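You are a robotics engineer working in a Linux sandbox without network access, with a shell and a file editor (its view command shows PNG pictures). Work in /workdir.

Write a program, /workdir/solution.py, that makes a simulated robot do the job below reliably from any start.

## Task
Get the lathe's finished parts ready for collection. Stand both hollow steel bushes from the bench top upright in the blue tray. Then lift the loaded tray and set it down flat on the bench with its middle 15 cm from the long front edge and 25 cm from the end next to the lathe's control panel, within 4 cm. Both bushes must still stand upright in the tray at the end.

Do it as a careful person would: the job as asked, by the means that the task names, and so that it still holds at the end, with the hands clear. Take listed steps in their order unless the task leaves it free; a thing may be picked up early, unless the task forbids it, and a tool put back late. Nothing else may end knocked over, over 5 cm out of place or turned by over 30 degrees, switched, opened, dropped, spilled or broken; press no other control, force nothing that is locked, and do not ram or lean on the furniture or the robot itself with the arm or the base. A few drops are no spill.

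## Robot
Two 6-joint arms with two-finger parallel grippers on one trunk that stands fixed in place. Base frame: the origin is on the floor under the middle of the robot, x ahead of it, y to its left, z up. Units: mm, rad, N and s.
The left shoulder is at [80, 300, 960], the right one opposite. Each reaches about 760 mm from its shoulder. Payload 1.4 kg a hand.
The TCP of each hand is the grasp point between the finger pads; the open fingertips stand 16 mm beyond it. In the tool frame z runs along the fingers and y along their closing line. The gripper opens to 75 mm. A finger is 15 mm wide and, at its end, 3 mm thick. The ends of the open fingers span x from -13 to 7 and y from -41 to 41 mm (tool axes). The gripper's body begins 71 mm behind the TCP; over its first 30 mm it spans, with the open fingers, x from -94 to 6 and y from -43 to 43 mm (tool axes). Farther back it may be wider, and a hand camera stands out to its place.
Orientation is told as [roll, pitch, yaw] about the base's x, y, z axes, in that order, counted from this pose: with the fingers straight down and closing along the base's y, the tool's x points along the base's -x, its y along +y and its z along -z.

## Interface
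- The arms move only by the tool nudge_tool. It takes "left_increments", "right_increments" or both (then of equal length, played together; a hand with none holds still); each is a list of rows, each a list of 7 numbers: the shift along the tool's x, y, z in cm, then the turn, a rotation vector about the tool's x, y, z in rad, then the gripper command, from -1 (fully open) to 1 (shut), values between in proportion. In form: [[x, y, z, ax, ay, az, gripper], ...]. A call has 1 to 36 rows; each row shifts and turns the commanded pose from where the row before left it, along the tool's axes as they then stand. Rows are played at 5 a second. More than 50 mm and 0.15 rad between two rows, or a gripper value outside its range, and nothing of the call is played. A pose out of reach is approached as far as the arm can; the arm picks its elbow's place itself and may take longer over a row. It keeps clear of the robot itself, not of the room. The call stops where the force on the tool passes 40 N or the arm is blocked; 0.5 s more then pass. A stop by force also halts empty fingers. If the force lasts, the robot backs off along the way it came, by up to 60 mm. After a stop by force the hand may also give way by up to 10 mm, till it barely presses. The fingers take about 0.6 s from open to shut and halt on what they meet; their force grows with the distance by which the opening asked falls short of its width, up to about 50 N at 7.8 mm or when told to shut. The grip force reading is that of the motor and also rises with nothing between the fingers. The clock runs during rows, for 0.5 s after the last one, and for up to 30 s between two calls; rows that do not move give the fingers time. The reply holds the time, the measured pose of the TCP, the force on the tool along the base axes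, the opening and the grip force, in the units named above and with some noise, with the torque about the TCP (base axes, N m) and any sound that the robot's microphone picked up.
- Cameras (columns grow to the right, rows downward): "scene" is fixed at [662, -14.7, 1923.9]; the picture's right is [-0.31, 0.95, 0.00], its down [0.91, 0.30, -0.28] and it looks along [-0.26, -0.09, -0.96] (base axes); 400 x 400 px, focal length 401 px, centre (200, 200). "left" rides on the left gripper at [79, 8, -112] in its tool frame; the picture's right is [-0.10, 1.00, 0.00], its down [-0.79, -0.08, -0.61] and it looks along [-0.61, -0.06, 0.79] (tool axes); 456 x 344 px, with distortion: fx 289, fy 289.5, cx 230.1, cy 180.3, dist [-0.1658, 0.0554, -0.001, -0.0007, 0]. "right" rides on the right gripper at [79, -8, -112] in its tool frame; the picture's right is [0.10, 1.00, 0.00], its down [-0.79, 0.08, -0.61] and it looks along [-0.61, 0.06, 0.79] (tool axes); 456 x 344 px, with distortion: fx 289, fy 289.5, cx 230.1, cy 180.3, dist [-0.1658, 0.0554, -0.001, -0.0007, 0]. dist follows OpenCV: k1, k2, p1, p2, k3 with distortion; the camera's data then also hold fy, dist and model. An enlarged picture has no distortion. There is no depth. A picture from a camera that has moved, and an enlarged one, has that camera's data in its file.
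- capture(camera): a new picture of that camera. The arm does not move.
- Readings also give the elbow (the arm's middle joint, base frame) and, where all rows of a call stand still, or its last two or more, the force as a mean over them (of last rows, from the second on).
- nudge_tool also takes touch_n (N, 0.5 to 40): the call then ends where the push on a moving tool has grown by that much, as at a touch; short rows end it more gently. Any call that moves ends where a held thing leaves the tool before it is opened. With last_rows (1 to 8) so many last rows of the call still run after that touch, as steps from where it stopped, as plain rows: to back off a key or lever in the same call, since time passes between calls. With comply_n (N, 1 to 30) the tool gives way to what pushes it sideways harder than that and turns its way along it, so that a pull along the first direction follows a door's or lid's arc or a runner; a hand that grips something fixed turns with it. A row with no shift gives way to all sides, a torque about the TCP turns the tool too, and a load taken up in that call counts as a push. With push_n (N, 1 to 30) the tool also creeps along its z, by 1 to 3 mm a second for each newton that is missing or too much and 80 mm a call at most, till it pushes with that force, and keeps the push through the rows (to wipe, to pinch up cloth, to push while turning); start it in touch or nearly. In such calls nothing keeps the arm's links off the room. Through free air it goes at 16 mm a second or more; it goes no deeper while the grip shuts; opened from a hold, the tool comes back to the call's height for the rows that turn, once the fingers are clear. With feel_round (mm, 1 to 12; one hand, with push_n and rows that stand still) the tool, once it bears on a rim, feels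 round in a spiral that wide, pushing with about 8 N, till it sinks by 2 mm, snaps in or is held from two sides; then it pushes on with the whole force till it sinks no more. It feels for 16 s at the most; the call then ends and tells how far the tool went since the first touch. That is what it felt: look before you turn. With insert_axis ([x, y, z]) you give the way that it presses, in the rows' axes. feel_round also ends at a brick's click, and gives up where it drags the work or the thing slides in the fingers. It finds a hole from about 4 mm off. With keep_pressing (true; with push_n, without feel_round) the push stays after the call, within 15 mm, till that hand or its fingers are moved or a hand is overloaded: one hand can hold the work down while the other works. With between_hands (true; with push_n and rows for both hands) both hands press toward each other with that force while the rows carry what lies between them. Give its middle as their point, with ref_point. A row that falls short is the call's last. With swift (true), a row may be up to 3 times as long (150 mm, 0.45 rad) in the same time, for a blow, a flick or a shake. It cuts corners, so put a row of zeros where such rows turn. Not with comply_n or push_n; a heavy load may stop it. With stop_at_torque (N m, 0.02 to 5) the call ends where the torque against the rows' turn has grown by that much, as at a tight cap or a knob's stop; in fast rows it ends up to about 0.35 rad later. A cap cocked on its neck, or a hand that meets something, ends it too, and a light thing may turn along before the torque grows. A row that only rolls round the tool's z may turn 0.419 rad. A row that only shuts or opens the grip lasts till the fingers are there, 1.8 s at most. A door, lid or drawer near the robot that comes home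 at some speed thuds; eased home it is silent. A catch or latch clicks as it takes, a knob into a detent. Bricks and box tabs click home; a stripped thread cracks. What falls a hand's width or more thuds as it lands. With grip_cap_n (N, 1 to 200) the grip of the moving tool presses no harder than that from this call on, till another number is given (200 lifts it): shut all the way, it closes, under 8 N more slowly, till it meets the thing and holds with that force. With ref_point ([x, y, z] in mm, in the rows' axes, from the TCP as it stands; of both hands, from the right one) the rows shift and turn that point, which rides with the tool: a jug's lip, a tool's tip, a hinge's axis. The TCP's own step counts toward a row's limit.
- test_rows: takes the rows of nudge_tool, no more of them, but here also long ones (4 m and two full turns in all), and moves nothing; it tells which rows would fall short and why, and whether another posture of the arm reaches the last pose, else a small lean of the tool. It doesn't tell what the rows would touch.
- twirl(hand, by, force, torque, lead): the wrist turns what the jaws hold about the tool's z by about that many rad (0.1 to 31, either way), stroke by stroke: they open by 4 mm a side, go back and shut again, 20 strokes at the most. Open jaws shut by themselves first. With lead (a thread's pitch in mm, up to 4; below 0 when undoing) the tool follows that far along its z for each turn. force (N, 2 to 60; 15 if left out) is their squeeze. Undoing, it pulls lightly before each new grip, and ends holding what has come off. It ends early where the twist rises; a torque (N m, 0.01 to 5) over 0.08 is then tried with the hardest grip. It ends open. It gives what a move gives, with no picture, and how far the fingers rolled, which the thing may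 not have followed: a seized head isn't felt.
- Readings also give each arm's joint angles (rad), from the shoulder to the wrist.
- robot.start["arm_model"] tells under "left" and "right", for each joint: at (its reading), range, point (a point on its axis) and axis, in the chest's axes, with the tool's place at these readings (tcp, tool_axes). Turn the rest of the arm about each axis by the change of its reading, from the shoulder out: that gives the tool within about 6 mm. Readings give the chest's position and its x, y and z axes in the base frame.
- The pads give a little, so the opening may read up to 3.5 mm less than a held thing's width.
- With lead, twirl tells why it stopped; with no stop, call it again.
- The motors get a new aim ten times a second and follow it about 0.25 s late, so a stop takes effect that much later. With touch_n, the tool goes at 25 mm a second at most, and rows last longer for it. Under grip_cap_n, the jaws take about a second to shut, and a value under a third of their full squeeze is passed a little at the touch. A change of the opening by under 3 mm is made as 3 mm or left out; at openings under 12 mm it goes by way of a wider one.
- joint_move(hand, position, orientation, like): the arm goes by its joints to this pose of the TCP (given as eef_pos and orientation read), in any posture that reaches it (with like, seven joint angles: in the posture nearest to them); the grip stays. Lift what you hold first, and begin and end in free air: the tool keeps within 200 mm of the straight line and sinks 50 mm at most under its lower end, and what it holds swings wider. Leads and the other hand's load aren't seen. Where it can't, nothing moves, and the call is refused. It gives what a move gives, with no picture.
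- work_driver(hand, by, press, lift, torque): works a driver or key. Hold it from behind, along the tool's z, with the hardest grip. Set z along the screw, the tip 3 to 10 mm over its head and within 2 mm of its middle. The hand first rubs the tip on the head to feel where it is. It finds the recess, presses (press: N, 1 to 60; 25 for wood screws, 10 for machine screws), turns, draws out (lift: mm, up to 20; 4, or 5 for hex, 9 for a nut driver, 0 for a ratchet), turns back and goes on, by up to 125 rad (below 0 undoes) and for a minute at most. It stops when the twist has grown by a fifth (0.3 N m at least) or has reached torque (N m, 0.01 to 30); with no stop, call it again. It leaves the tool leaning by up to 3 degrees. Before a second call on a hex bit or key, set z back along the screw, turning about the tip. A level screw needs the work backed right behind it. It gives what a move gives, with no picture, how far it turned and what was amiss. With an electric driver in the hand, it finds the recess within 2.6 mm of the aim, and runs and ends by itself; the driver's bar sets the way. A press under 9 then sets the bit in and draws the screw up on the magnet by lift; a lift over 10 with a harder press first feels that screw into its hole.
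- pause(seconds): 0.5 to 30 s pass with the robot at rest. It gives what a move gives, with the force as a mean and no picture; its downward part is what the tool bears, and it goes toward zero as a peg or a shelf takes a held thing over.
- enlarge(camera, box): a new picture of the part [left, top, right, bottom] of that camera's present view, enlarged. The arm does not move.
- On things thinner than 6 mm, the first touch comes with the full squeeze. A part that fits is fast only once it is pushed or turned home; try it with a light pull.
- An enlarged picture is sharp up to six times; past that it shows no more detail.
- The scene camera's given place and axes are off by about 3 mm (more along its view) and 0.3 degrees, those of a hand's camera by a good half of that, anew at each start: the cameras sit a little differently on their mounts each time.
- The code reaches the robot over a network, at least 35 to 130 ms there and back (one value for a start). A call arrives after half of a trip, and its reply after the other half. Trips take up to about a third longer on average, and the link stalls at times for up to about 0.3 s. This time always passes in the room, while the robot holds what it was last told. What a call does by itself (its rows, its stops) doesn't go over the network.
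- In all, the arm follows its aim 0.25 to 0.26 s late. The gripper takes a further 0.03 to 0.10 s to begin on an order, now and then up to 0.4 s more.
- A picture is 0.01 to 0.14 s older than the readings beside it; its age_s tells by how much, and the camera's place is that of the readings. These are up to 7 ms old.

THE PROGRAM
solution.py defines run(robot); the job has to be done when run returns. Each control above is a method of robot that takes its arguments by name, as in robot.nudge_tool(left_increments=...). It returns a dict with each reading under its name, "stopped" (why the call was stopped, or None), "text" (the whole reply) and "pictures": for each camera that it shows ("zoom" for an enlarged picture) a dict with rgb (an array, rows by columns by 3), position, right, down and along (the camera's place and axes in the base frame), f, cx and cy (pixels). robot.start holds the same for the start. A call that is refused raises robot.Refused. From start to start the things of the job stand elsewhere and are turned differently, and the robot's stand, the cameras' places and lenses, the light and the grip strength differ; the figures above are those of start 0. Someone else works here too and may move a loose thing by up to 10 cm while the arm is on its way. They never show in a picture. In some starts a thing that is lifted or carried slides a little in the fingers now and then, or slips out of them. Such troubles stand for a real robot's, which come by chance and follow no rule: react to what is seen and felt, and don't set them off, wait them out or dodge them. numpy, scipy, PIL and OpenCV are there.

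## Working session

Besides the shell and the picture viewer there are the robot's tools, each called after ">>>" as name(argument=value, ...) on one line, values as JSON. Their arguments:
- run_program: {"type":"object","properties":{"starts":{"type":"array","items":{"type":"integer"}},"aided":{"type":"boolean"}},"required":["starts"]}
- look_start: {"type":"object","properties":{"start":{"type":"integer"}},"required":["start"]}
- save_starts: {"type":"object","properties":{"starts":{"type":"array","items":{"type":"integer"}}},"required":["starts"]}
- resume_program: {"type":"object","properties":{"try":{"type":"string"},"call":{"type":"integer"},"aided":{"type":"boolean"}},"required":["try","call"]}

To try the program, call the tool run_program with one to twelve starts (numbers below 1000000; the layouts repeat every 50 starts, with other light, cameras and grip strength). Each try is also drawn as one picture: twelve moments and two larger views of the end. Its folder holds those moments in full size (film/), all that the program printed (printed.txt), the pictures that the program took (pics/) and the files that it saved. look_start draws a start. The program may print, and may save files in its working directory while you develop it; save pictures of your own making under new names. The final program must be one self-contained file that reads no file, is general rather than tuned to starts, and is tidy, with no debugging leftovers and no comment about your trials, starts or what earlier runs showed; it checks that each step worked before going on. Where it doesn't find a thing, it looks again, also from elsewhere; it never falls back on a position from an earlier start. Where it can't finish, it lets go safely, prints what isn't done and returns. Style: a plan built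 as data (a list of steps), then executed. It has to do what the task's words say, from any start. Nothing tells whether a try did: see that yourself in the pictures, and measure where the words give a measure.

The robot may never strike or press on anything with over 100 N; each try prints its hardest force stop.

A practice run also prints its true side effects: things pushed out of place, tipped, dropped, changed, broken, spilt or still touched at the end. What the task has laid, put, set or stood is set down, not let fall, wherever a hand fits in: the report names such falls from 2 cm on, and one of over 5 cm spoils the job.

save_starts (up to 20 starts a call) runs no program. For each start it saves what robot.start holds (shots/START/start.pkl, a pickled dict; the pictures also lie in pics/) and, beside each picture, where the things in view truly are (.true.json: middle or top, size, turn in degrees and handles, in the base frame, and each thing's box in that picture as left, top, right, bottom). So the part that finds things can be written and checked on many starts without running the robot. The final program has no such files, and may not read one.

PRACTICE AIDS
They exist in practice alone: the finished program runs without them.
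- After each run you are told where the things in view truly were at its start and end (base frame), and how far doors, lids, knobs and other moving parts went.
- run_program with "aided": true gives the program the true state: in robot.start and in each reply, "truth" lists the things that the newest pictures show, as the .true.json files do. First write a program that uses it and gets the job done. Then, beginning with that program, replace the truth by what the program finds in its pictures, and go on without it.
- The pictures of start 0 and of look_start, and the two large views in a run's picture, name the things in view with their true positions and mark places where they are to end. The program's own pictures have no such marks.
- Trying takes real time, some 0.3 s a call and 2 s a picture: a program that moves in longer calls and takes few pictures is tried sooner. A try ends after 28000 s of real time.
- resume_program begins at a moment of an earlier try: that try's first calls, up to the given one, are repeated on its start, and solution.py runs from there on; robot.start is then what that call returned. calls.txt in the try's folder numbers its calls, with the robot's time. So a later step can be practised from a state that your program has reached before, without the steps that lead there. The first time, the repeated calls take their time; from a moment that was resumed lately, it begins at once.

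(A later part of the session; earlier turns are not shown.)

```bash
cd /workdir && cat build.sh && ./build.sh final && wc solution.py && cat src/a_core.py src/b_bush.py
```

```text
#!/bin/bash
# ./build.sh [extra files]: development build;  ./build.sh final: the clean program
cd /workdir
if [ "$1" = final ]; then cat src/*.py | grep -v '#DBG' > solution.py; else cat src/*.py exp/dbg.py "$@" > solution.py; fi
python3 -m py_compile solution.py && python3 -m pyflakes solution.py 2>/dev/null; true
 1422  8989 71367 solution.py
from collections import namedtuple
from contextlib import suppress
from copy import copy
from functools import lru_cache, partial
from itertools import product

import cv2
import numpy as np
from scipy import ndimage
from scipy.optimize import least_squares
from scipy.spatial.transform import Rotation

UP = np.array([0.0, 0.0, 1.0])
TOOL_DOWN = np.diag([-1.0, 1.0, -1.0])
SIDE = {"left": 1, "right": -1}

# Arm: shoulder offset, upper arm, forearm (across, along), wrist link, TCP in the wrist's frame.
SHOULDER, UPPER, FORE_X, FORE_Z, WRIST = 20.0, 264.0, 60.0, 245.0, 74.1
TCP_OFFSET = np.array([44.05, 0.0, 166.1])
FORE, FORE_BEND = np.hypot(FORE_X, FORE_Z), np.arctan2(FORE_X, FORE_Z)
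JOINT_MIN = np.array([-2.5, -1.5, 0.44, -1.5, 0.08, -2.02])
JOINT_MAX = np.array([2.5, 2.02, 2.72, 1.5, 3.06, 2.02])


def turn(vector):
    """Rotation matrix of a rotation vector."""
    return cv2.Rodrigues(np.asarray(vector, float))[0]


def turn_between(a, b):
    """Rotation vector, in a's own axes, that takes the frame a to b."""
    return Rotation.from_matrix(a.T @ b).as_rotvec()


def heading(angle):
    return np.array([np.cos(angle), np.sin(angle), 0.0])


def between(start, end, count):
    """So many even steps from one pose to another, the start left out."""
    twist = turn_between(start[1], end[1])
    return [(start[0] + (end[0] - start[0]) * s, start[1] @ turn(twist * s)) for s in np.arange(1, count + 1) / count]


def step_count(start, end, shift, angle):
    """How many steps of at most this shift and angle lead from one pose to another."""
    return int(max(np.linalg.norm(end[0] - start[0]) / shift, np.linalg.norm(turn_between(start[1], end[1])) / angle)) + 1


def tool_frame(yaw, lean, roll=0.0):
    """Tool axes with the fingers leaning from straight down toward the heading yaw."""
    return turn(UP * yaw) @ turn([0, -lean, 0]) @ TOOL_DOWN @ turn(UP * roll)


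def arm_root(hand):
    return np.array([60.0, 300.0 * SIDE[hand], 960.0])


def bearing(hand, point):
    """Heading and level distance of a point from the arm's root."""
    d = np.asarray(point)[:2] - arm_root(hand)[:2]
    return np.arctan2(d[1], d[0]), np.hypot(*d)


def forward(hand, q):
    """TCP position and tool axes at the joint angles q."""
    s = SIDE[hand]
    R = turn(-s * q[0] * UP)
    p = arm_root(hand) + R @ [SHOULDER, 0, 0]
    for angle, link in zip(q[1:4], ([0, 0, UPPER], [-FORE_X, 0, FORE_Z], [0, 0, WRIST])):
        R = R @ turn([0, angle, 0])
        p = p + R @ link
    R = R @ turn([-s * (q[4] - np.pi / 2), 0, 0]) @ turn(-s * q[5] * UP)
    return p + R @ TCP_OFFSET, R


def inverse(hand, p, R):
    """Joint angles, elbow up, for a pose of the TCP; None where there are none."""
    s = SIDE[hand]
    wrist = p - R @ TCP_OFFSET - arm_root(hand)
    azimuth = np.arctan2(wrist[1], wrist[0])
    local = turn(-azimuth * UP) @ R
    pitch = np.arctan2(local[0, 2], local[2, 2]) % (2 * np.pi)
    local = turn([0, -pitch, 0]) @ local
    swing = np.arctan2(-local[1, 2], local[2, 2])
    roll = np.arctan2(-local[0, 1], local[0, 0])
    r = np.hypot(*wrist[:2]) - SHOULDER - WRIST * np.sin(pitch)
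    z = wrist[2] - WRIST * np.cos(pitch)
    cosine = (r * r + z * z - UPPER ** 2 - FORE ** 2) / (2 * UPPER * FORE)
    if abs(cosine) > 1:
        return None
    bend = np.arccos(cosine)
    lift = np.arctan2(r, z) - np.arctan2(FORE * np.sin(bend), UPPER + FORE * np.cos(bend))
    elbow = bend + FORE_BEND
    q = np.array([-s * azimuth, lift, elbow, pitch - lift - elbow, np.pi / 2 - s * swing, -s * roll])
    return q if (q >= JOINT_MIN).all() and (q <= JOINT_MAX).all() else None


def project(view, points):
    """Pixel positions (array indices) of points of the base frame in a picture."""
    d = np.asarray(points, float) - view["position"]
    depth = np.maximum(d @ view["along"], 1.0)
    x, y = d @ view["right"] / depth, d @ view["down"] / depth
    if view.get("dist") is not None:
        k1, k2, p1, p2, k3 = view["dist"]
        r = np.minimum(x * x + y * y, 2.0)
        g = 1 + r * (k1 + r * (k2 + r * k3))
        x, y = x * g + 2 * p1 * x * y + p2 * (r + 2 * x * x), y * g + p1 * (r + 2 * y * y) + 2 * p2 * x * y
    return np.stack([view["cx"] + view["f"] * x, view["cy"] + view.get("fy", view["f"]) * y], -1) - 0.5


def sight_lines(view, pixels):
    """Directions in the base frame along which a picture sees these pixels."""
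    fy = view.get("fy", view["f"])
    xy = (np.asarray(pixels, float) + 0.5 - [view["cx"], view["cy"]]) / [view["f"], fy]
    if view.get("dist") is not None:
        flat = cv2.undistortPoints(xy.reshape(-1, 1, 2), np.eye(3), np.asarray(view["dist"], float))
        xy = flat.reshape(xy.shape)
    return xy[..., :1] * view["right"] + xy[..., 1:] * view["down"] + view["along"]


def onto_plane(view, pixels, z):
    lines = sight_lines(view, pixels)
    return view["position"] + lines * (z - view["position"][2]) / lines[..., 2:]


def sample(image, pixels):
    """Bilinear values of an image at an array of pixel positions; NaN outside it."""
    grid = np.asarray(pixels, np.float32).reshape(-1, pixels.shape[-2], 2)
    values = cv2.remap(image.astype(np.float32), grid, None, cv2.INTER_LINEAR,
                       borderMode=cv2.BORDER_CONSTANT, borderValue=(np.nan,) * 3)
    return values.reshape(pixels.shape[:-1] + image.shape[2:])


# ---------------------------------------------------------------- seeing bushes

BENCH_Z = 880.0
BUSH_RADIUS, BUSH_HEIGHT, BORE_RADIUS, FLANGE_RADIUS, FLANGE_HEIGHT = 16.0, 40.0, 10.0, 19.5, 7.0
LYING_TILT, LYING_HEIGHT = np.radians(96), 17.5


class Bush:
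    """A bush by its middle and its axis, which points away from the flange."""

    def __init__(self, middle, axis=UP):
        self.middle, self.axis = middle, axis

    @classmethod
    def standing(cls, ground):
        return cls(ground + BUSH_HEIGHT / 2 * UP)

    @classmethod
    def lying(cls, ground, yaw):
        return cls(ground + LYING_HEIGHT * UP, np.sin(LYING_TILT) * heading(yaw) + np.cos(LYING_TILT) * UP)

    @property
    def upright(self):
        return self.axis[2] > 0.7

    @property
    def foot(self):
        return self.middle - self.axis * BUSH_HEIGHT / 2

    @property
    def yaw(self):
        return np.arctan2(self.axis[1], self.axis[0])

    @property
    def frame(self):
        return turn(UP * self.yaw) @ turn([0, np.arccos(np.clip(self.axis[2], -1, 1)), 0])

    def rims(self):
        """Points round both its ends."""
        ends = ((FLANGE_RADIUS, 0), (BUSH_RADIUS, BUSH_HEIGHT))
        points = [radius * heading(a) + z * UP for radius, z in ends for a in np.arange(12) * np.pi / 6]
        return self.foot + np.array(points) @ self.frame.T

    def edges(self, eye):
        """Points, counted from its middle, and tangents of the edges that it shows from eye."""
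        toward = (eye - self.middle) @ self.frame
        front = np.arctan2(toward[1], toward[0])
        slope = np.hypot(*toward[:2]) / max(abs(toward[2]), 1e-3)
        if toward[2] > 0:
            arcs = ((BUSH_RADIUS - 0.9, BUSH_HEIGHT, 36, np.pi), (BORE_RADIUS, BUSH_HEIGHT, 30, np.pi),
                    (FLANGE_RADIUS - 0.8, FLANGE_HEIGHT, 22, 1.9), (FLANGE_RADIUS, 0.5, 10, 1.5))
        else:
            arcs = ((FLANGE_RADIUS - 0.4, 0, 40, np.pi), (FLANGE_RADIUS, FLANGE_HEIGHT - 0.5, 18, 1.5),
                    (BUSH_RADIUS, BUSH_HEIGHT - 0.5, 16, 1.5))
        points, tangents = [], []
        for radius, z, count, half in arcs:
            count = int(count * (np.clip(2.5 / (slope + 1e-3), 0.35, 1) if half == np.pi else 1))
            for a in front + half * (2 * (np.arange(count) + 0.5) / count - 1):
                points.append(radius * heading(a) + z * UP)
                tangents.append(heading(a + np.pi / 2))
        sides = [(BUSH_RADIUS, z) for z in np.linspace(FLANGE_HEIGHT + 3, BUSH_HEIGHT - 3, int(min(12, 9 * slope)))]
        for radius, z in sides + [(FLANGE_RADIUS, z) for z in (2, 3.5, 5) if slope > 2]:
            for a in (front - 1.5, front + 1.5):
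                points.append(radius * heading(a) + z * UP)
                tangents.append(UP)
        return (np.array(points) - UP * BUSH_HEIGHT / 2) @ self.frame.T, np.array(tangents) @ self.frame.T


def edge_field(view, blur):
    """Strength and direction of a picture's edges, as (strength, cos 2a, sin 2a) * strength."""
    image = cv2.GaussianBlur(np.sqrt(view["rgb"].astype(np.float32) + 4), (0, 0), blur)
    gx, gy = (cv2.Sobel(image, cv2.CV_32F, *order) for order in ((1, 0), (0, 1)))
    xx, yy, xy = (gx * gx).sum(2), (gy * gy).sum(2), (gx * gy).sum(2)
    size = np.sqrt(xx + yy) + 1e-6
    strength = size / (size + max(4 * np.median(size), np.percentile(size, 90))) * ~view.get("hidden", np.False_)
    return np.dstack([strength, strength * (xx - yy) / size ** 2, strength * 2 * xy / size ** 2])


def edge_match(view, field, points, tangents):
    """Mean agreement of model edges (last two axes of points) with a picture's edges."""
    pixels = project(view, points)
    along = project(view, points + tangents) - pixels
    along /= np.linalg.norm(along, axis=-1, keepdims=True) + 1e-9
    f = np.nan_to_num(sample(field, pixels))
    return np.mean(f[..., 1] * (along[..., 1] ** 2 - along[..., 0] ** 2) - 2 * f[..., 2] * along[..., 0] * along[..., 1], -1)


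def grid(*axes):
    return np.stack(np.meshgrid(*axes, indexing="ij"), -1).reshape(-1, len(axes))


def climb(score, start, steps, rounds=4):
    """Local maximum of a function that scores many parameter rows at once."""
    best, steps = np.array(start, float), np.array(steps, float)
    moves = grid(*[(0, -1, 1) if step else (0,) for step in steps])
    for _ in range(rounds):
        for _ in range(12):
            values = score(best + moves * steps)
            pick = int(np.argmax(values))
            if pick == 0:
                break
            best += moves[pick] * steps
        steps /= 2
    return best, float(values[pick])


def tipped(points, tilts):
    """Points turned by each of the small rotation vectors in tilts."""
    return points @ Rotation.from_rotvec(tilts).as_matrix().transpose(0, 2, 1)


def fit_bush(view, guesses, in_sight, span, depth=0.0, tilt=0.0):
    """The bush that best matches a picture within span of one of the guesses, and that match.

    in_sight tells for an eye and an array of points which of them can be seen.
    With depth, its distance from the camera may differ that much; else it keeps to the guess's height.
    With tilt, its axis may differ by about that many rad.
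    """
    toward = view["position"] - guesses[0].middle
    distance = np.linalg.norm(toward)
    toward /= distance
    across = np.cross(UP, toward)
    across /= np.linalg.norm(across)
    axes = np.array([across, np.cross(toward, across), toward] if depth else np.eye(3))
    coarse, fine = (edge_field(view, max(blur * view["f"] / distance, 0.7)) for blur in (0.7, 0.3))
    models = []
    for guess in guesses:
        points, tangents = guess.edges(view["position"])
        shown = in_sight(view["position"], guess.middle + points)
        models.append((guess, points[shown], tangents[shown]) if shown.sum() > 20 else (guess, points, tangents))

    def posed(guess, points, rows):
        pivot = guess.axis * BUSH_HEIGHT / 4
        return tipped(points - pivot, rows[:, 3:] @ guess.frame.T[:2]) + pivot + guess.middle + (rows[:, :3] @ axes)[:, None]

    def score(field, model, rows):
        guess, points, tangents = model
        match = edge_match(view, field, posed(guess, points, rows), tangents)
        return match - 0.02 * ((rows / [25, 25, 14, tilt + 1e-9, tilt + 1e-9]) ** 2).sum(1)

    shifts = np.arange(-span, span + 0.1, 1.5)
    rows = grid(shifts, shifts, np.arange(-depth, depth + 0.1, distance / 20), [0], [0])
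    values = np.array([np.concatenate([score(coarse, model, part) for part in np.array_split(rows, len(rows) // 4000 + 1)])
                       for model in models])
    steps = np.array([1, 1, distance / 40 if depth else 0, tilt / 2, tilt / 2])
    fits = []
    for _ in range(3 + len(models) // 2 + 7 * (depth > 5)):
        which, index = np.unravel_index(np.argmax(values), values.shape)
        values[which, np.abs(rows[:, :3] - rows[index, :3]).max(1) < 3.1] = -1
        row, _ = climb(partial(score, coarse, models[which]), rows[index], steps, 2)
        fits.append((guesses[which], *climb(partial(score, fine, models[which]), row, steps / 2, 3)))
    guess, row, match = max(fits, key=lambda fit: fit[2])
    middle, tip = posed(guess, np.array([np.zeros(3), guess.axis]), row[None])[0]
    return Bush(middle, tip - middle), match
```

```bash
cd /workdir && cat src/c_scene.py src/d_arm.py
```

```text
# ---------------------------------------------------------------- seeing the tray and the bench

TRAY_HALF, TRAY_HEIGHT, TRAY_FLOOR, TRAY_WALL = np.array([125.0, 85.0]), 28.0, 4.0, 3.0
LABEL_HALF = 50.0
MAP_STEP, MAP_ORIGIN, MAP_SHAPE = 2.5, np.array([150.0, -750.0]), (420, 680)


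def map_points(z):
    cells = np.moveaxis(np.indices(MAP_SHAPE), 0, -1)
    return np.dstack([MAP_ORIGIN + cells * MAP_STEP, np.full(MAP_SHAPE, z)])


def map_values(layer, points):
    return sample(layer, ((points[..., :2] - MAP_ORIGIN) / MAP_STEP)[..., ::-1])


def plan_view(view, image, z):
    """An image laid out on the level plane at height z, rows along x; NaN where nothing is seen."""
    points = map_points(z)
    pixels = project(view, points)
    pixels[(points - view["position"]) @ view["along"] < 50] = -9
    return sample(image, pixels)


def blueness(rgb):
    image = cv2.GaussianBlur(rgb.astype(np.float32), (0, 0), 0.7)
    return (image[..., 2] - image[..., :2].mean(-1)) / (image.mean(-1) + 20)


def spot_tray(view):
    """Rough middle, heading and match of the tray-sized blue patch on the bench."""
    blue = plan_view(view, blueness(view["rgb"]), BENCH_Z + TRAY_HEIGHT / 2)[::2, ::2]
    near = np.hypot(*np.moveaxis(map_points(0)[::2, ::2, :2] - [500, 0], -1, 0)) < 450
    blue = np.nan_to_num(np.clip((blue - np.nanmedian(blue[near]) - 0.15) / 0.2, 0, 1))
    offsets = grid(*[np.arange(-36, 37) * 2 * MAP_STEP] * 2)
    best = (-1.0, None, None)
    for yaw in np.arange(0, np.pi, np.pi / 36):
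        beyond = (np.abs(offsets @ turn(UP * yaw)[:2, :2]) - TRAY_HALF).max(1).reshape(73, 73)
        inside, around = beyond < -3, (beyond > 8) & (beyond < 28)
        match = cv2.filter2D(blue, -1, inside / inside.sum() - around / around.sum(), borderType=cv2.BORDER_CONSTANT)
        cell = np.unravel_index(np.argmax(match * near), match.shape)
        if match[cell] > best[0]:
            best = (match[cell], np.append(MAP_ORIGIN + np.array(cell) * 2 * MAP_STEP, BENCH_Z), yaw)
    return best[1], best[2], best[0]


def tray_outline(eye):
    """Points and tangents, in the tray's own frame, of its outline as seen from eye."""
    points, tangents = [], []
    for k in range(4):
        out, along = heading(k * np.pi / 2), heading((k + 1) * np.pi / 2)
        half, length = TRAY_HALF[k % 2], TRAY_HALF[1 - k % 2]
        outside = eye @ out > half
        for s in np.arange(14 - length, length - 13, 4.0):
            if not (outside and k % 2 and abs(s) < LABEL_HALF):
                points.append(out * half + along * s + UP * (1.0 if outside else TRAY_HEIGHT))
                tangents.append(along)
    return np.array(points), np.array(tangents)


def fit_tray(view, middle, axes, spread, pivot=None):
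    """Middle, axes and seen share of the tray near a guess.

    spread tells how far the guess may be off: level shift, height, turn and tilt (mm, rad) about the pivot.
    """
    blue = np.clip(blueness(view["rgb"]), -0.1, 0.6)
    if "hidden" in view:
        blue[view["hidden"]] = np.nan
    sigma = np.array(spread, float)[[0, 0, 1, 3, 3, 2]]
    scale = view["f"] / np.linalg.norm(view["position"] - middle)
    pivot = middle if pivot is None else pivot

    def posed(x):
        twist = turn(x[3:] * sigma[3:])
        return pivot + twist @ (middle - pivot) + x[:3] * sigma[:3], twist @ axes

    x, share = np.zeros(6), 0.0
    for reach in (45, 25, 12, 6, 4):
        p, R = posed(x)
        points, tangents = tray_outline((view["position"] - p) @ R)
        pixels = project(view, p + points @ R.T)
        normals = (project(view, p + (points + tangents) @ R.T) - pixels) @ [[0, 1], [-1, 0]]
        normals /= np.linalg.norm(normals, axis=1, keepdims=True) + 1e-9
        offsets = np.linspace(-reach * scale - 4, reach * scale + 4, 161)
        profiles = sample(blue, pixels[:, None] + offsets[:, None] * normals[:, None])
        blur = max(1.0, reach * scale / 12) / (offsets[1] - offsets[0])
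        falls = -ndimage.gaussian_filter1d(profiles, blur, axis=1, order=1, truncate=2.5) * blur * 2.5
        picks = np.argmax(np.nan_to_num(falls) * (1 - 0.5 * (offsets / offsets[-1]) ** 2), 1)
        good = np.nan_to_num(falls[np.arange(len(picks)), picks]) > 0.1
        if good.sum() < 15:
            return middle, axes, 0.0
        targets = pixels + offsets[picks, None] * normals

        def misses(x):
            p, R = posed(x)
            return ((project(view, p + points[good] @ R.T) - targets[good]) * normals[good]).sum(1) / scale

        def cost(x):
            miss = misses(x) / max(reach / 6, 0.8)
            return np.append(0.4 * np.sign(miss) * np.sqrt(np.log1p(miss ** 2)), x)

        x = least_squares(cost, x, max_nfev=25).x
        share = (np.abs(misses(x)) < 2.5).sum() / len(points)
    return (*posed(x), share)


def peaks(layer, least):
    """Points of the bench at which a map has a peak above least, the highest first."""
    cells = np.argwhere((layer == ndimage.maximum_filter(layer, 21)) & (layer > least))
    return map_points(BENCH_Z)[tuple(cells[np.argsort(-layer[tuple(cells.T)])].T)]


def spot_standing(view):
    """The places that look most like a standing bush in a wide picture."""
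    field = edge_field(view, 0.6 if "hidden" not in view else 1.5)
    middles = map_points(BENCH_Z + BUSH_HEIGHT / 2 + 1)
    match = np.zeros(MAP_SHAPE, np.float32)
    for i, j in grid(np.arange(40, 320, 40), np.arange(80, 520, 40)):
        tile = np.s_[i:i + 40, j:j + 40]
        points, tangents = Bush(middles[i + 20, j + 20]).edges(view["position"])
        match[tile] = edge_match(view, field, middles[tile][:, :, None] + points[::2], tangents[::2])
    return peaks(match, 0.05)


def spot_new(view, earlier):
    """The places of bush-sized blots that an earlier picture of the fixed camera does not show."""
    image = view["rgb"].astype(np.float32)
    blot, change = (np.abs(image - other).sum(2) for other in (cv2.medianBlur(view["rgb"], 31), earlier["rgb"]))
    size = cv2.GaussianBlur(np.minimum(blot, change), (0, 0), view["f"] / 100)
    return peaks(np.nan_to_num(plan_view(view, size - np.median(size), BENCH_Z + 25)), 6)


def bench_likeness(view, sure):
    """Plan view of how closely the colour matches that of the bench top round the point sure."""
    logs = np.log(cv2.GaussianBlur(view["rgb"].astype(np.float32), (0, 0), 1.0) + 8)
    tone = np.dstack([(logs[..., 2] - logs[..., 1]) / 0.09, (logs[..., 0] - logs[..., 1]) / 0.09, logs[..., 1] / 0.55])
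    if "hidden" in view:
        tone[view["hidden"]] = np.nan
    tone = plan_view(view, tone, BENCH_Z)
    near = tone[(np.linalg.norm(map_points(0)[..., :2] - sure[:2], axis=-1) < 160) & np.isfinite(tone).all(-1)]
    if len(near) < 200:
        return np.full(MAP_SHAPE, np.nan, np.float32)
    usual = np.median(near, 0)
    for _ in range(5):
        usual = np.average(near, 0, np.exp(-2 * ((near - usual) ** 2).sum(1)) + 1e-9)
    return np.exp(-((tone - usual) ** 2).sum(-1)).astype(np.float32)


def bench_edge(likeness, angles, allowed):
    """Straight border of the bench: its outward heading, a point on it and the length that is seen.

    allowed tells for an array of points whether the border may pass there.
    """
    smooth = cv2.GaussianBlur(likeness, (0, 0), 1.0)
    falls = -np.nan_to_num(np.dstack(np.gradient(smooth)))
    points = map_points(BENCH_Z)
    keep = (np.linalg.norm(falls, axis=-1) > 0.04) & allowed(points)
    points, falls = points[keep], falls[keep]
    best = (0.0, np.zeros(3), 0.0)
    for angle in angles if len(points) else ():
        out = heading(angle)
        beyond = np.nan_to_num(map_values(smooth, points[None] + out * np.array([15, 35, 60])[:, None, None]))
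        square = np.clip(falls @ out[:2] / np.linalg.norm(falls, axis=1), 0, 1) ** 8
        weights = falls @ out[:2] * square * (1 - beyond.max(0)) * MAP_STEP
        offsets = points @ out
        bins = np.round(offsets - offsets.min()).astype(int)
        lengths = np.convolve(np.bincount(bins, weights), np.cos(np.linspace(-1.4, 1.4, 23)))
        if lengths.max() > best[2]:
            on = np.abs(bins + 11 - np.argmax(lengths)) < 9
            best = (angle, np.average(points[on], 0, weights[on] + 1e-9), lengths.max())
    return best


# ---------------------------------------------------------------- moving and looking with an arm

FULL_OPENING, FINGER_TIP, CLEAR_Z = 75.0, 16.0, 985.0


class Trouble(Exception):
    """A step cannot go on as it was begun."""


def finger_points(opening, side):
    """Points on the edges of one finger, in the tool frame."""
    points = []
    for z in np.linspace(FINGER_TIP, -64, 11):
        back, thick = np.interp(z, [-58, FINGER_TIP], [-72, -6]), np.interp(z, [-58, 0, FINGER_TIP], [25, 7, 3])
        points += [[x, side * (opening / 2 + y), z] for x in (7, back) for y in (0, thick)]
    return np.array(points)


def hide_gripper(view, p, R, opening):
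    """Mark the pixels of a hand's picture that its own gripper covers."""
    hidden = np.zeros(view["rgb"].shape[:2], np.uint8)
    body = grid((8, -94), (-66, 0, 66), (-66, -76))
    for part in (finger_points(opening, 1), finger_points(opening, -1), body):
        cv2.fillConvexPoly(hidden, cv2.convexHull(project(view, p + part @ R.T).astype(np.int32)), 1)
    view["hidden"] = ndimage.distance_transform_edt(1 - hidden) < view["f"] / 70


def zoom_box(view, point, radius):
    """Box of a camera's view that holds a ball of this radius round the point."""
    size = np.array(view["rgb"].shape[1::-1])
    half = size / size[1] * view["f"] * radius / np.linalg.norm(view["position"] - point)
    half = np.clip(half, size / 12, size / 2).astype(int)
    middle = np.clip(project(view, point), half, size - half).astype(int)
    return [*(middle - half).tolist(), *(middle + half).tolist()]


def carried(view, old, new):
    """A picture whose camera has been moved along with a frame from the pose old to new."""
    R = new[1] @ old[1].T
    return {**view, "position": new[0] + R @ (view["position"] - old[0]),
            **{axis: R @ view[axis] for axis in ("right", "down", "along")}}


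class SceneCamera:
    def __init__(self, robot):
        self.robot = robot

    def look(self, point=None, radius=None):
        """A picture, whole or enlarged round a point."""
        if point is None:
            return self.robot.capture(camera="scene")["pictures"]["scene"]
        box = zoom_box(self.robot.start["pictures"]["scene"], point, radius)
        return self.robot.enlarge(camera="scene", box=box)["pictures"]["zoom"]


class Arm:
    """One arm. Its poses are those of the true hand: the readings as corrected by what its camera has seen."""

    def __init__(self, robot, hand):
        self.robot, self.hand, self.reading = robot, hand, robot.start
        self.command = self.aim = self.read()
        self.camera = carried(robot.start["pictures"][hand], self.command, (np.zeros(3), np.eye(3)))
        self.shift, self.twist, self.trim = np.zeros(3), np.zeros(3), np.zeros((2, 3))
        self.opening, self.taken_at, self.parked, self.in_step = FULL_OPENING, None, False, False

    @property
    def width(self):
        return self.reading[self.hand + "_grip_width"]

    def read(self):
        angles = self.reading[self.hand + "_orientation"]
        return np.array(self.reading[self.hand + "_eef_pos"]), Rotation.from_euler("xyz", angles).as_matrix() @ TOOL_DOWN

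    def corrected(self, p, R, sign):
        plane = turn(UP * bearing(self.hand, p)[0])
        return p + sign * plane @ self.shift, turn(sign * plane @ self.twist) @ R

    def pose(self):
        return self.corrected(*self.read(), 1)

    def joints(self, p, R):
        return inverse(self.hand, *self.corrected(p, R, -1))

    def learn(self, seen, known, twist):
        """Correct the readings by a thing that was seen at one place, and twisted, and is known at another.

        Returns where the thing is after that, as the correction has its limits.
        """
        p = self.pose()[0]
        plane, back = turn(UP * bearing(self.hand, p)[0]), turn(-twist)
        wanted = self.shift + plane.T @ (known + back @ (p - seen) - p)
        self.shift = np.clip(wanted, -30, 30)
        self.twist = plane.T @ Rotation.from_matrix(back @ turn(plane @ self.twist)).as_rotvec()
        note("  learn", self.hand, self.shift, np.degrees(self.twist))  #DBG
        return known + plane @ (self.shift - wanted)

    def look(self, point=None, radius=None):
        """A picture of the hand's camera, whole or enlarged round a point."""
        if point is None:
            view = self.robot.capture(camera=self.hand)["pictures"][self.hand]
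        else:
            box = zoom_box(carried(self.camera, (np.zeros(3), np.eye(3)), self.pose()), point, radius)
            view = self.robot.enlarge(camera=self.hand, box=box)["pictures"]["zoom"]
        view = carried(view, self.read(), self.pose())
        hide_gripper(view, *self.pose(), self.width)
        return view

    def play(self, poses):
        """Command the poses, one a row."""
        self.parked = False
        for first in range(0, len(poses), 36):
            rows, before = [], self.command
            for p, R in poses[first:first + 36]:
                step = self.command[1].T @ (p - self.command[0]) / 10
                rows.append([*step.tolist(), *turn_between(self.command[1], R).tolist(), 1 - 2 * self.opening / FULL_OPENING])
                self.command = p, R
            try:
                self.reading = self.robot.nudge_tool(**{self.hand + "_increments": rows})
            except self.robot.Refused as refusal:
                self.command = before
                raise Trouble(f"a move was refused: {refusal}") from refusal
            if self.reading["stopped"] or "out of reach" in self.reading["text"]:
                note("  STOP", self.reading["stopped"], len(rows), "pos", self.read()[0], "cmd", self.command[0], "F", self.reading[self.hand + "_contact_force"], "q", self.reading[self.hand + "_joint angles"], inverse(self.hand, *self.command))  #DBG
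                self.command, self.aim, self.trim, self.in_step = self.read(), self.pose(), np.zeros((2, 3)), False
                raise Trouble(self.reading["stopped"] or "a pose was out of reach")

    def grip(self, opening):
        self.opening = float(min(opening, FULL_OPENING))
        self.play([self.command])
        note("  grip", opening, self.width, self.reading[self.hand + "_gripper_force"])  #DBG

    def trimmed(self, p, R):
        """The command for a pose, with as much of the trim for friction and load as stays in reach."""
        p, R = self.corrected(p, R, -1)
        for share in np.arange(0, 1.01, 0.1):
            trim = self.trim * [[1 - share, 1 - share, 1], [1, 1, 1]]
            for part in (1, 0.5, 0) if share > 0.95 else (1,):
                if inverse(self.hand, p + part * trim[0], turn(part * trim[1]) @ R) is not None:
                    self.trim = part * trim
                    return p + self.trim[0], turn(self.trim[1]) @ R
        raise Trouble("a pose is out of reach")

    def eased(self, start, end, angle):
        """Steps from one command to the next in which no joint turns by more than this; many near full stretch."""
        q = [inverse(self.hand, *pose) for pose in (start, end)]
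        if q[0] is None or q[1] is None:
            return [end]
        count = int(np.abs(q[1] - q[0]).max() / angle) + 1
        return [forward(self.hand, angles) for angles in np.linspace(*q, count + 1)[1:]]

    def line(self, p, R=None, step=25.0):
        """Move straight to a pose, by at most step a row."""
        R = self.aim[1] if R is None else R
        self.trim = self.trim @ turn(UP * (bearing(self.hand, p)[0] - bearing(self.hand, self.aim[0])[0])).T
        end = self.trimmed(p, R)
        self.aim = p, R
        poses = between(self.command, end, step_count(self.command, end, step, min(step / 200, 0.14)))
        self.play([pose for pair in zip([self.command] + poses, poses) for pose in self.eased(*pair, step / 170)])
        note("  line", self.hand, p, "miss", self.miss()[0], np.degrees(self.miss()[1]), "trim", self.trim[0], np.degrees(self.trim[1]), "q3 %.2f" % self.reading[self.hand + "_joint angles"][3])  #DBG

    def miss(self):
        """The shift and the turn that the hand lacks of its aim."""
        p, R = self.pose()
        return np.array([self.aim[0] - p, Rotation.from_matrix(self.aim[1] @ R.T).as_rotvec()])

    def settle(self, tolerance, along=(1, 1, 1), turning=False, tries=3):
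        """Trim the command till the soft joints have really brought the hand to its aim."""
        for _ in range(tries):
            miss = self.miss() * [along, [turning] * 3]
            if np.linalg.norm(miss * [[1], [100]]) < tolerance:
                break
            self.trim = np.clip(self.trim + miss, [[-40], [-0.25]], [[45], [0.25]])
            self.line(*self.aim, step=10)

    def travel(self, way, step, turning=False):
        """Carry a load from pose to pose, keeping to their heights."""
        for p, R in way:
            self.line(p, R, step)
            self.settle(5, UP, turning)

    def commanded_joints(self):
        q = inverse(self.hand, *self.command)
        read = np.delete(self.reading[self.hand + "_joint angles"], 2)
        return np.clip(read, JOINT_MIN + 0.02, JOINT_MAX - 0.02) if q is None else q

    def swing(self, q):
        """Move through free air to these joint angles, every joint evenly."""
        self.aim, self.trim = self.corrected(*forward(self.hand, q), 1), np.zeros((2, 3))
        for count in range(1, 100):
            poses = [forward(self.hand, angles) for angles in np.linspace(self.commanded_joints(), q, count + 1)[1:]]
            if all(step_count(a, b, 45, 0.14) == 1 for a, b in zip([self.command] + poses, poses)):
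                break
        self.play(poses)
        note("  sweep", self.hand, self.aim[0], "miss", self.miss()[0], "q", q)  #DBG

    def sweep(self, p, R):
        q = self.joints(p, R)
        if q is None:
            raise Trouble("a pose is out of reach")
        self.swing(q)

    def look_along(self, point, yaw):
        """Bring the hand low over a point of the bench, with its camera looking along the heading yaw."""
        poses = [(np.append(point[:2], 965), tool_frame(yaw, lean)) for lean in np.radians(np.arange(10, 51, 5))]
        self.sweep(*min(poses, key=lambda pose: strain(self.joints(*pose)) + 9 * pose[1][2, 2]))

    def park(self):
        """Go up and aside, out of the scene camera's view of the bench."""
        if self.parked:
            return
        self.shift, self.twist = np.zeros(3), np.zeros(3)
        q = self.commanded_joints()
        if forward(self.hand, q)[0][2] < CLEAR_Z - 10:
            while forward(self.hand, q)[0][2] < CLEAR_Z:
                q[1] -= 0.01
            self.swing(q)
        angle = np.radians(65) * SIDE[self.hand]
        self.sweep(arm_root(self.hand) + 270 * heading(angle) + 60 * UP, tool_frame(angle, 0.3))
        if not self.in_step:
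            p, R = self.command
            angles = Rotation.from_matrix(R @ TOOL_DOWN).as_euler("xyz")
            with suppress(self.robot.Refused):
                self.reading = self.robot.joint_move(hand=self.hand, position=p.tolist(), orientation=angles.tolist(),
                                                     like=list(self.reading[self.hand + "_joint angles"]))
        self.parked = self.in_step = True
```

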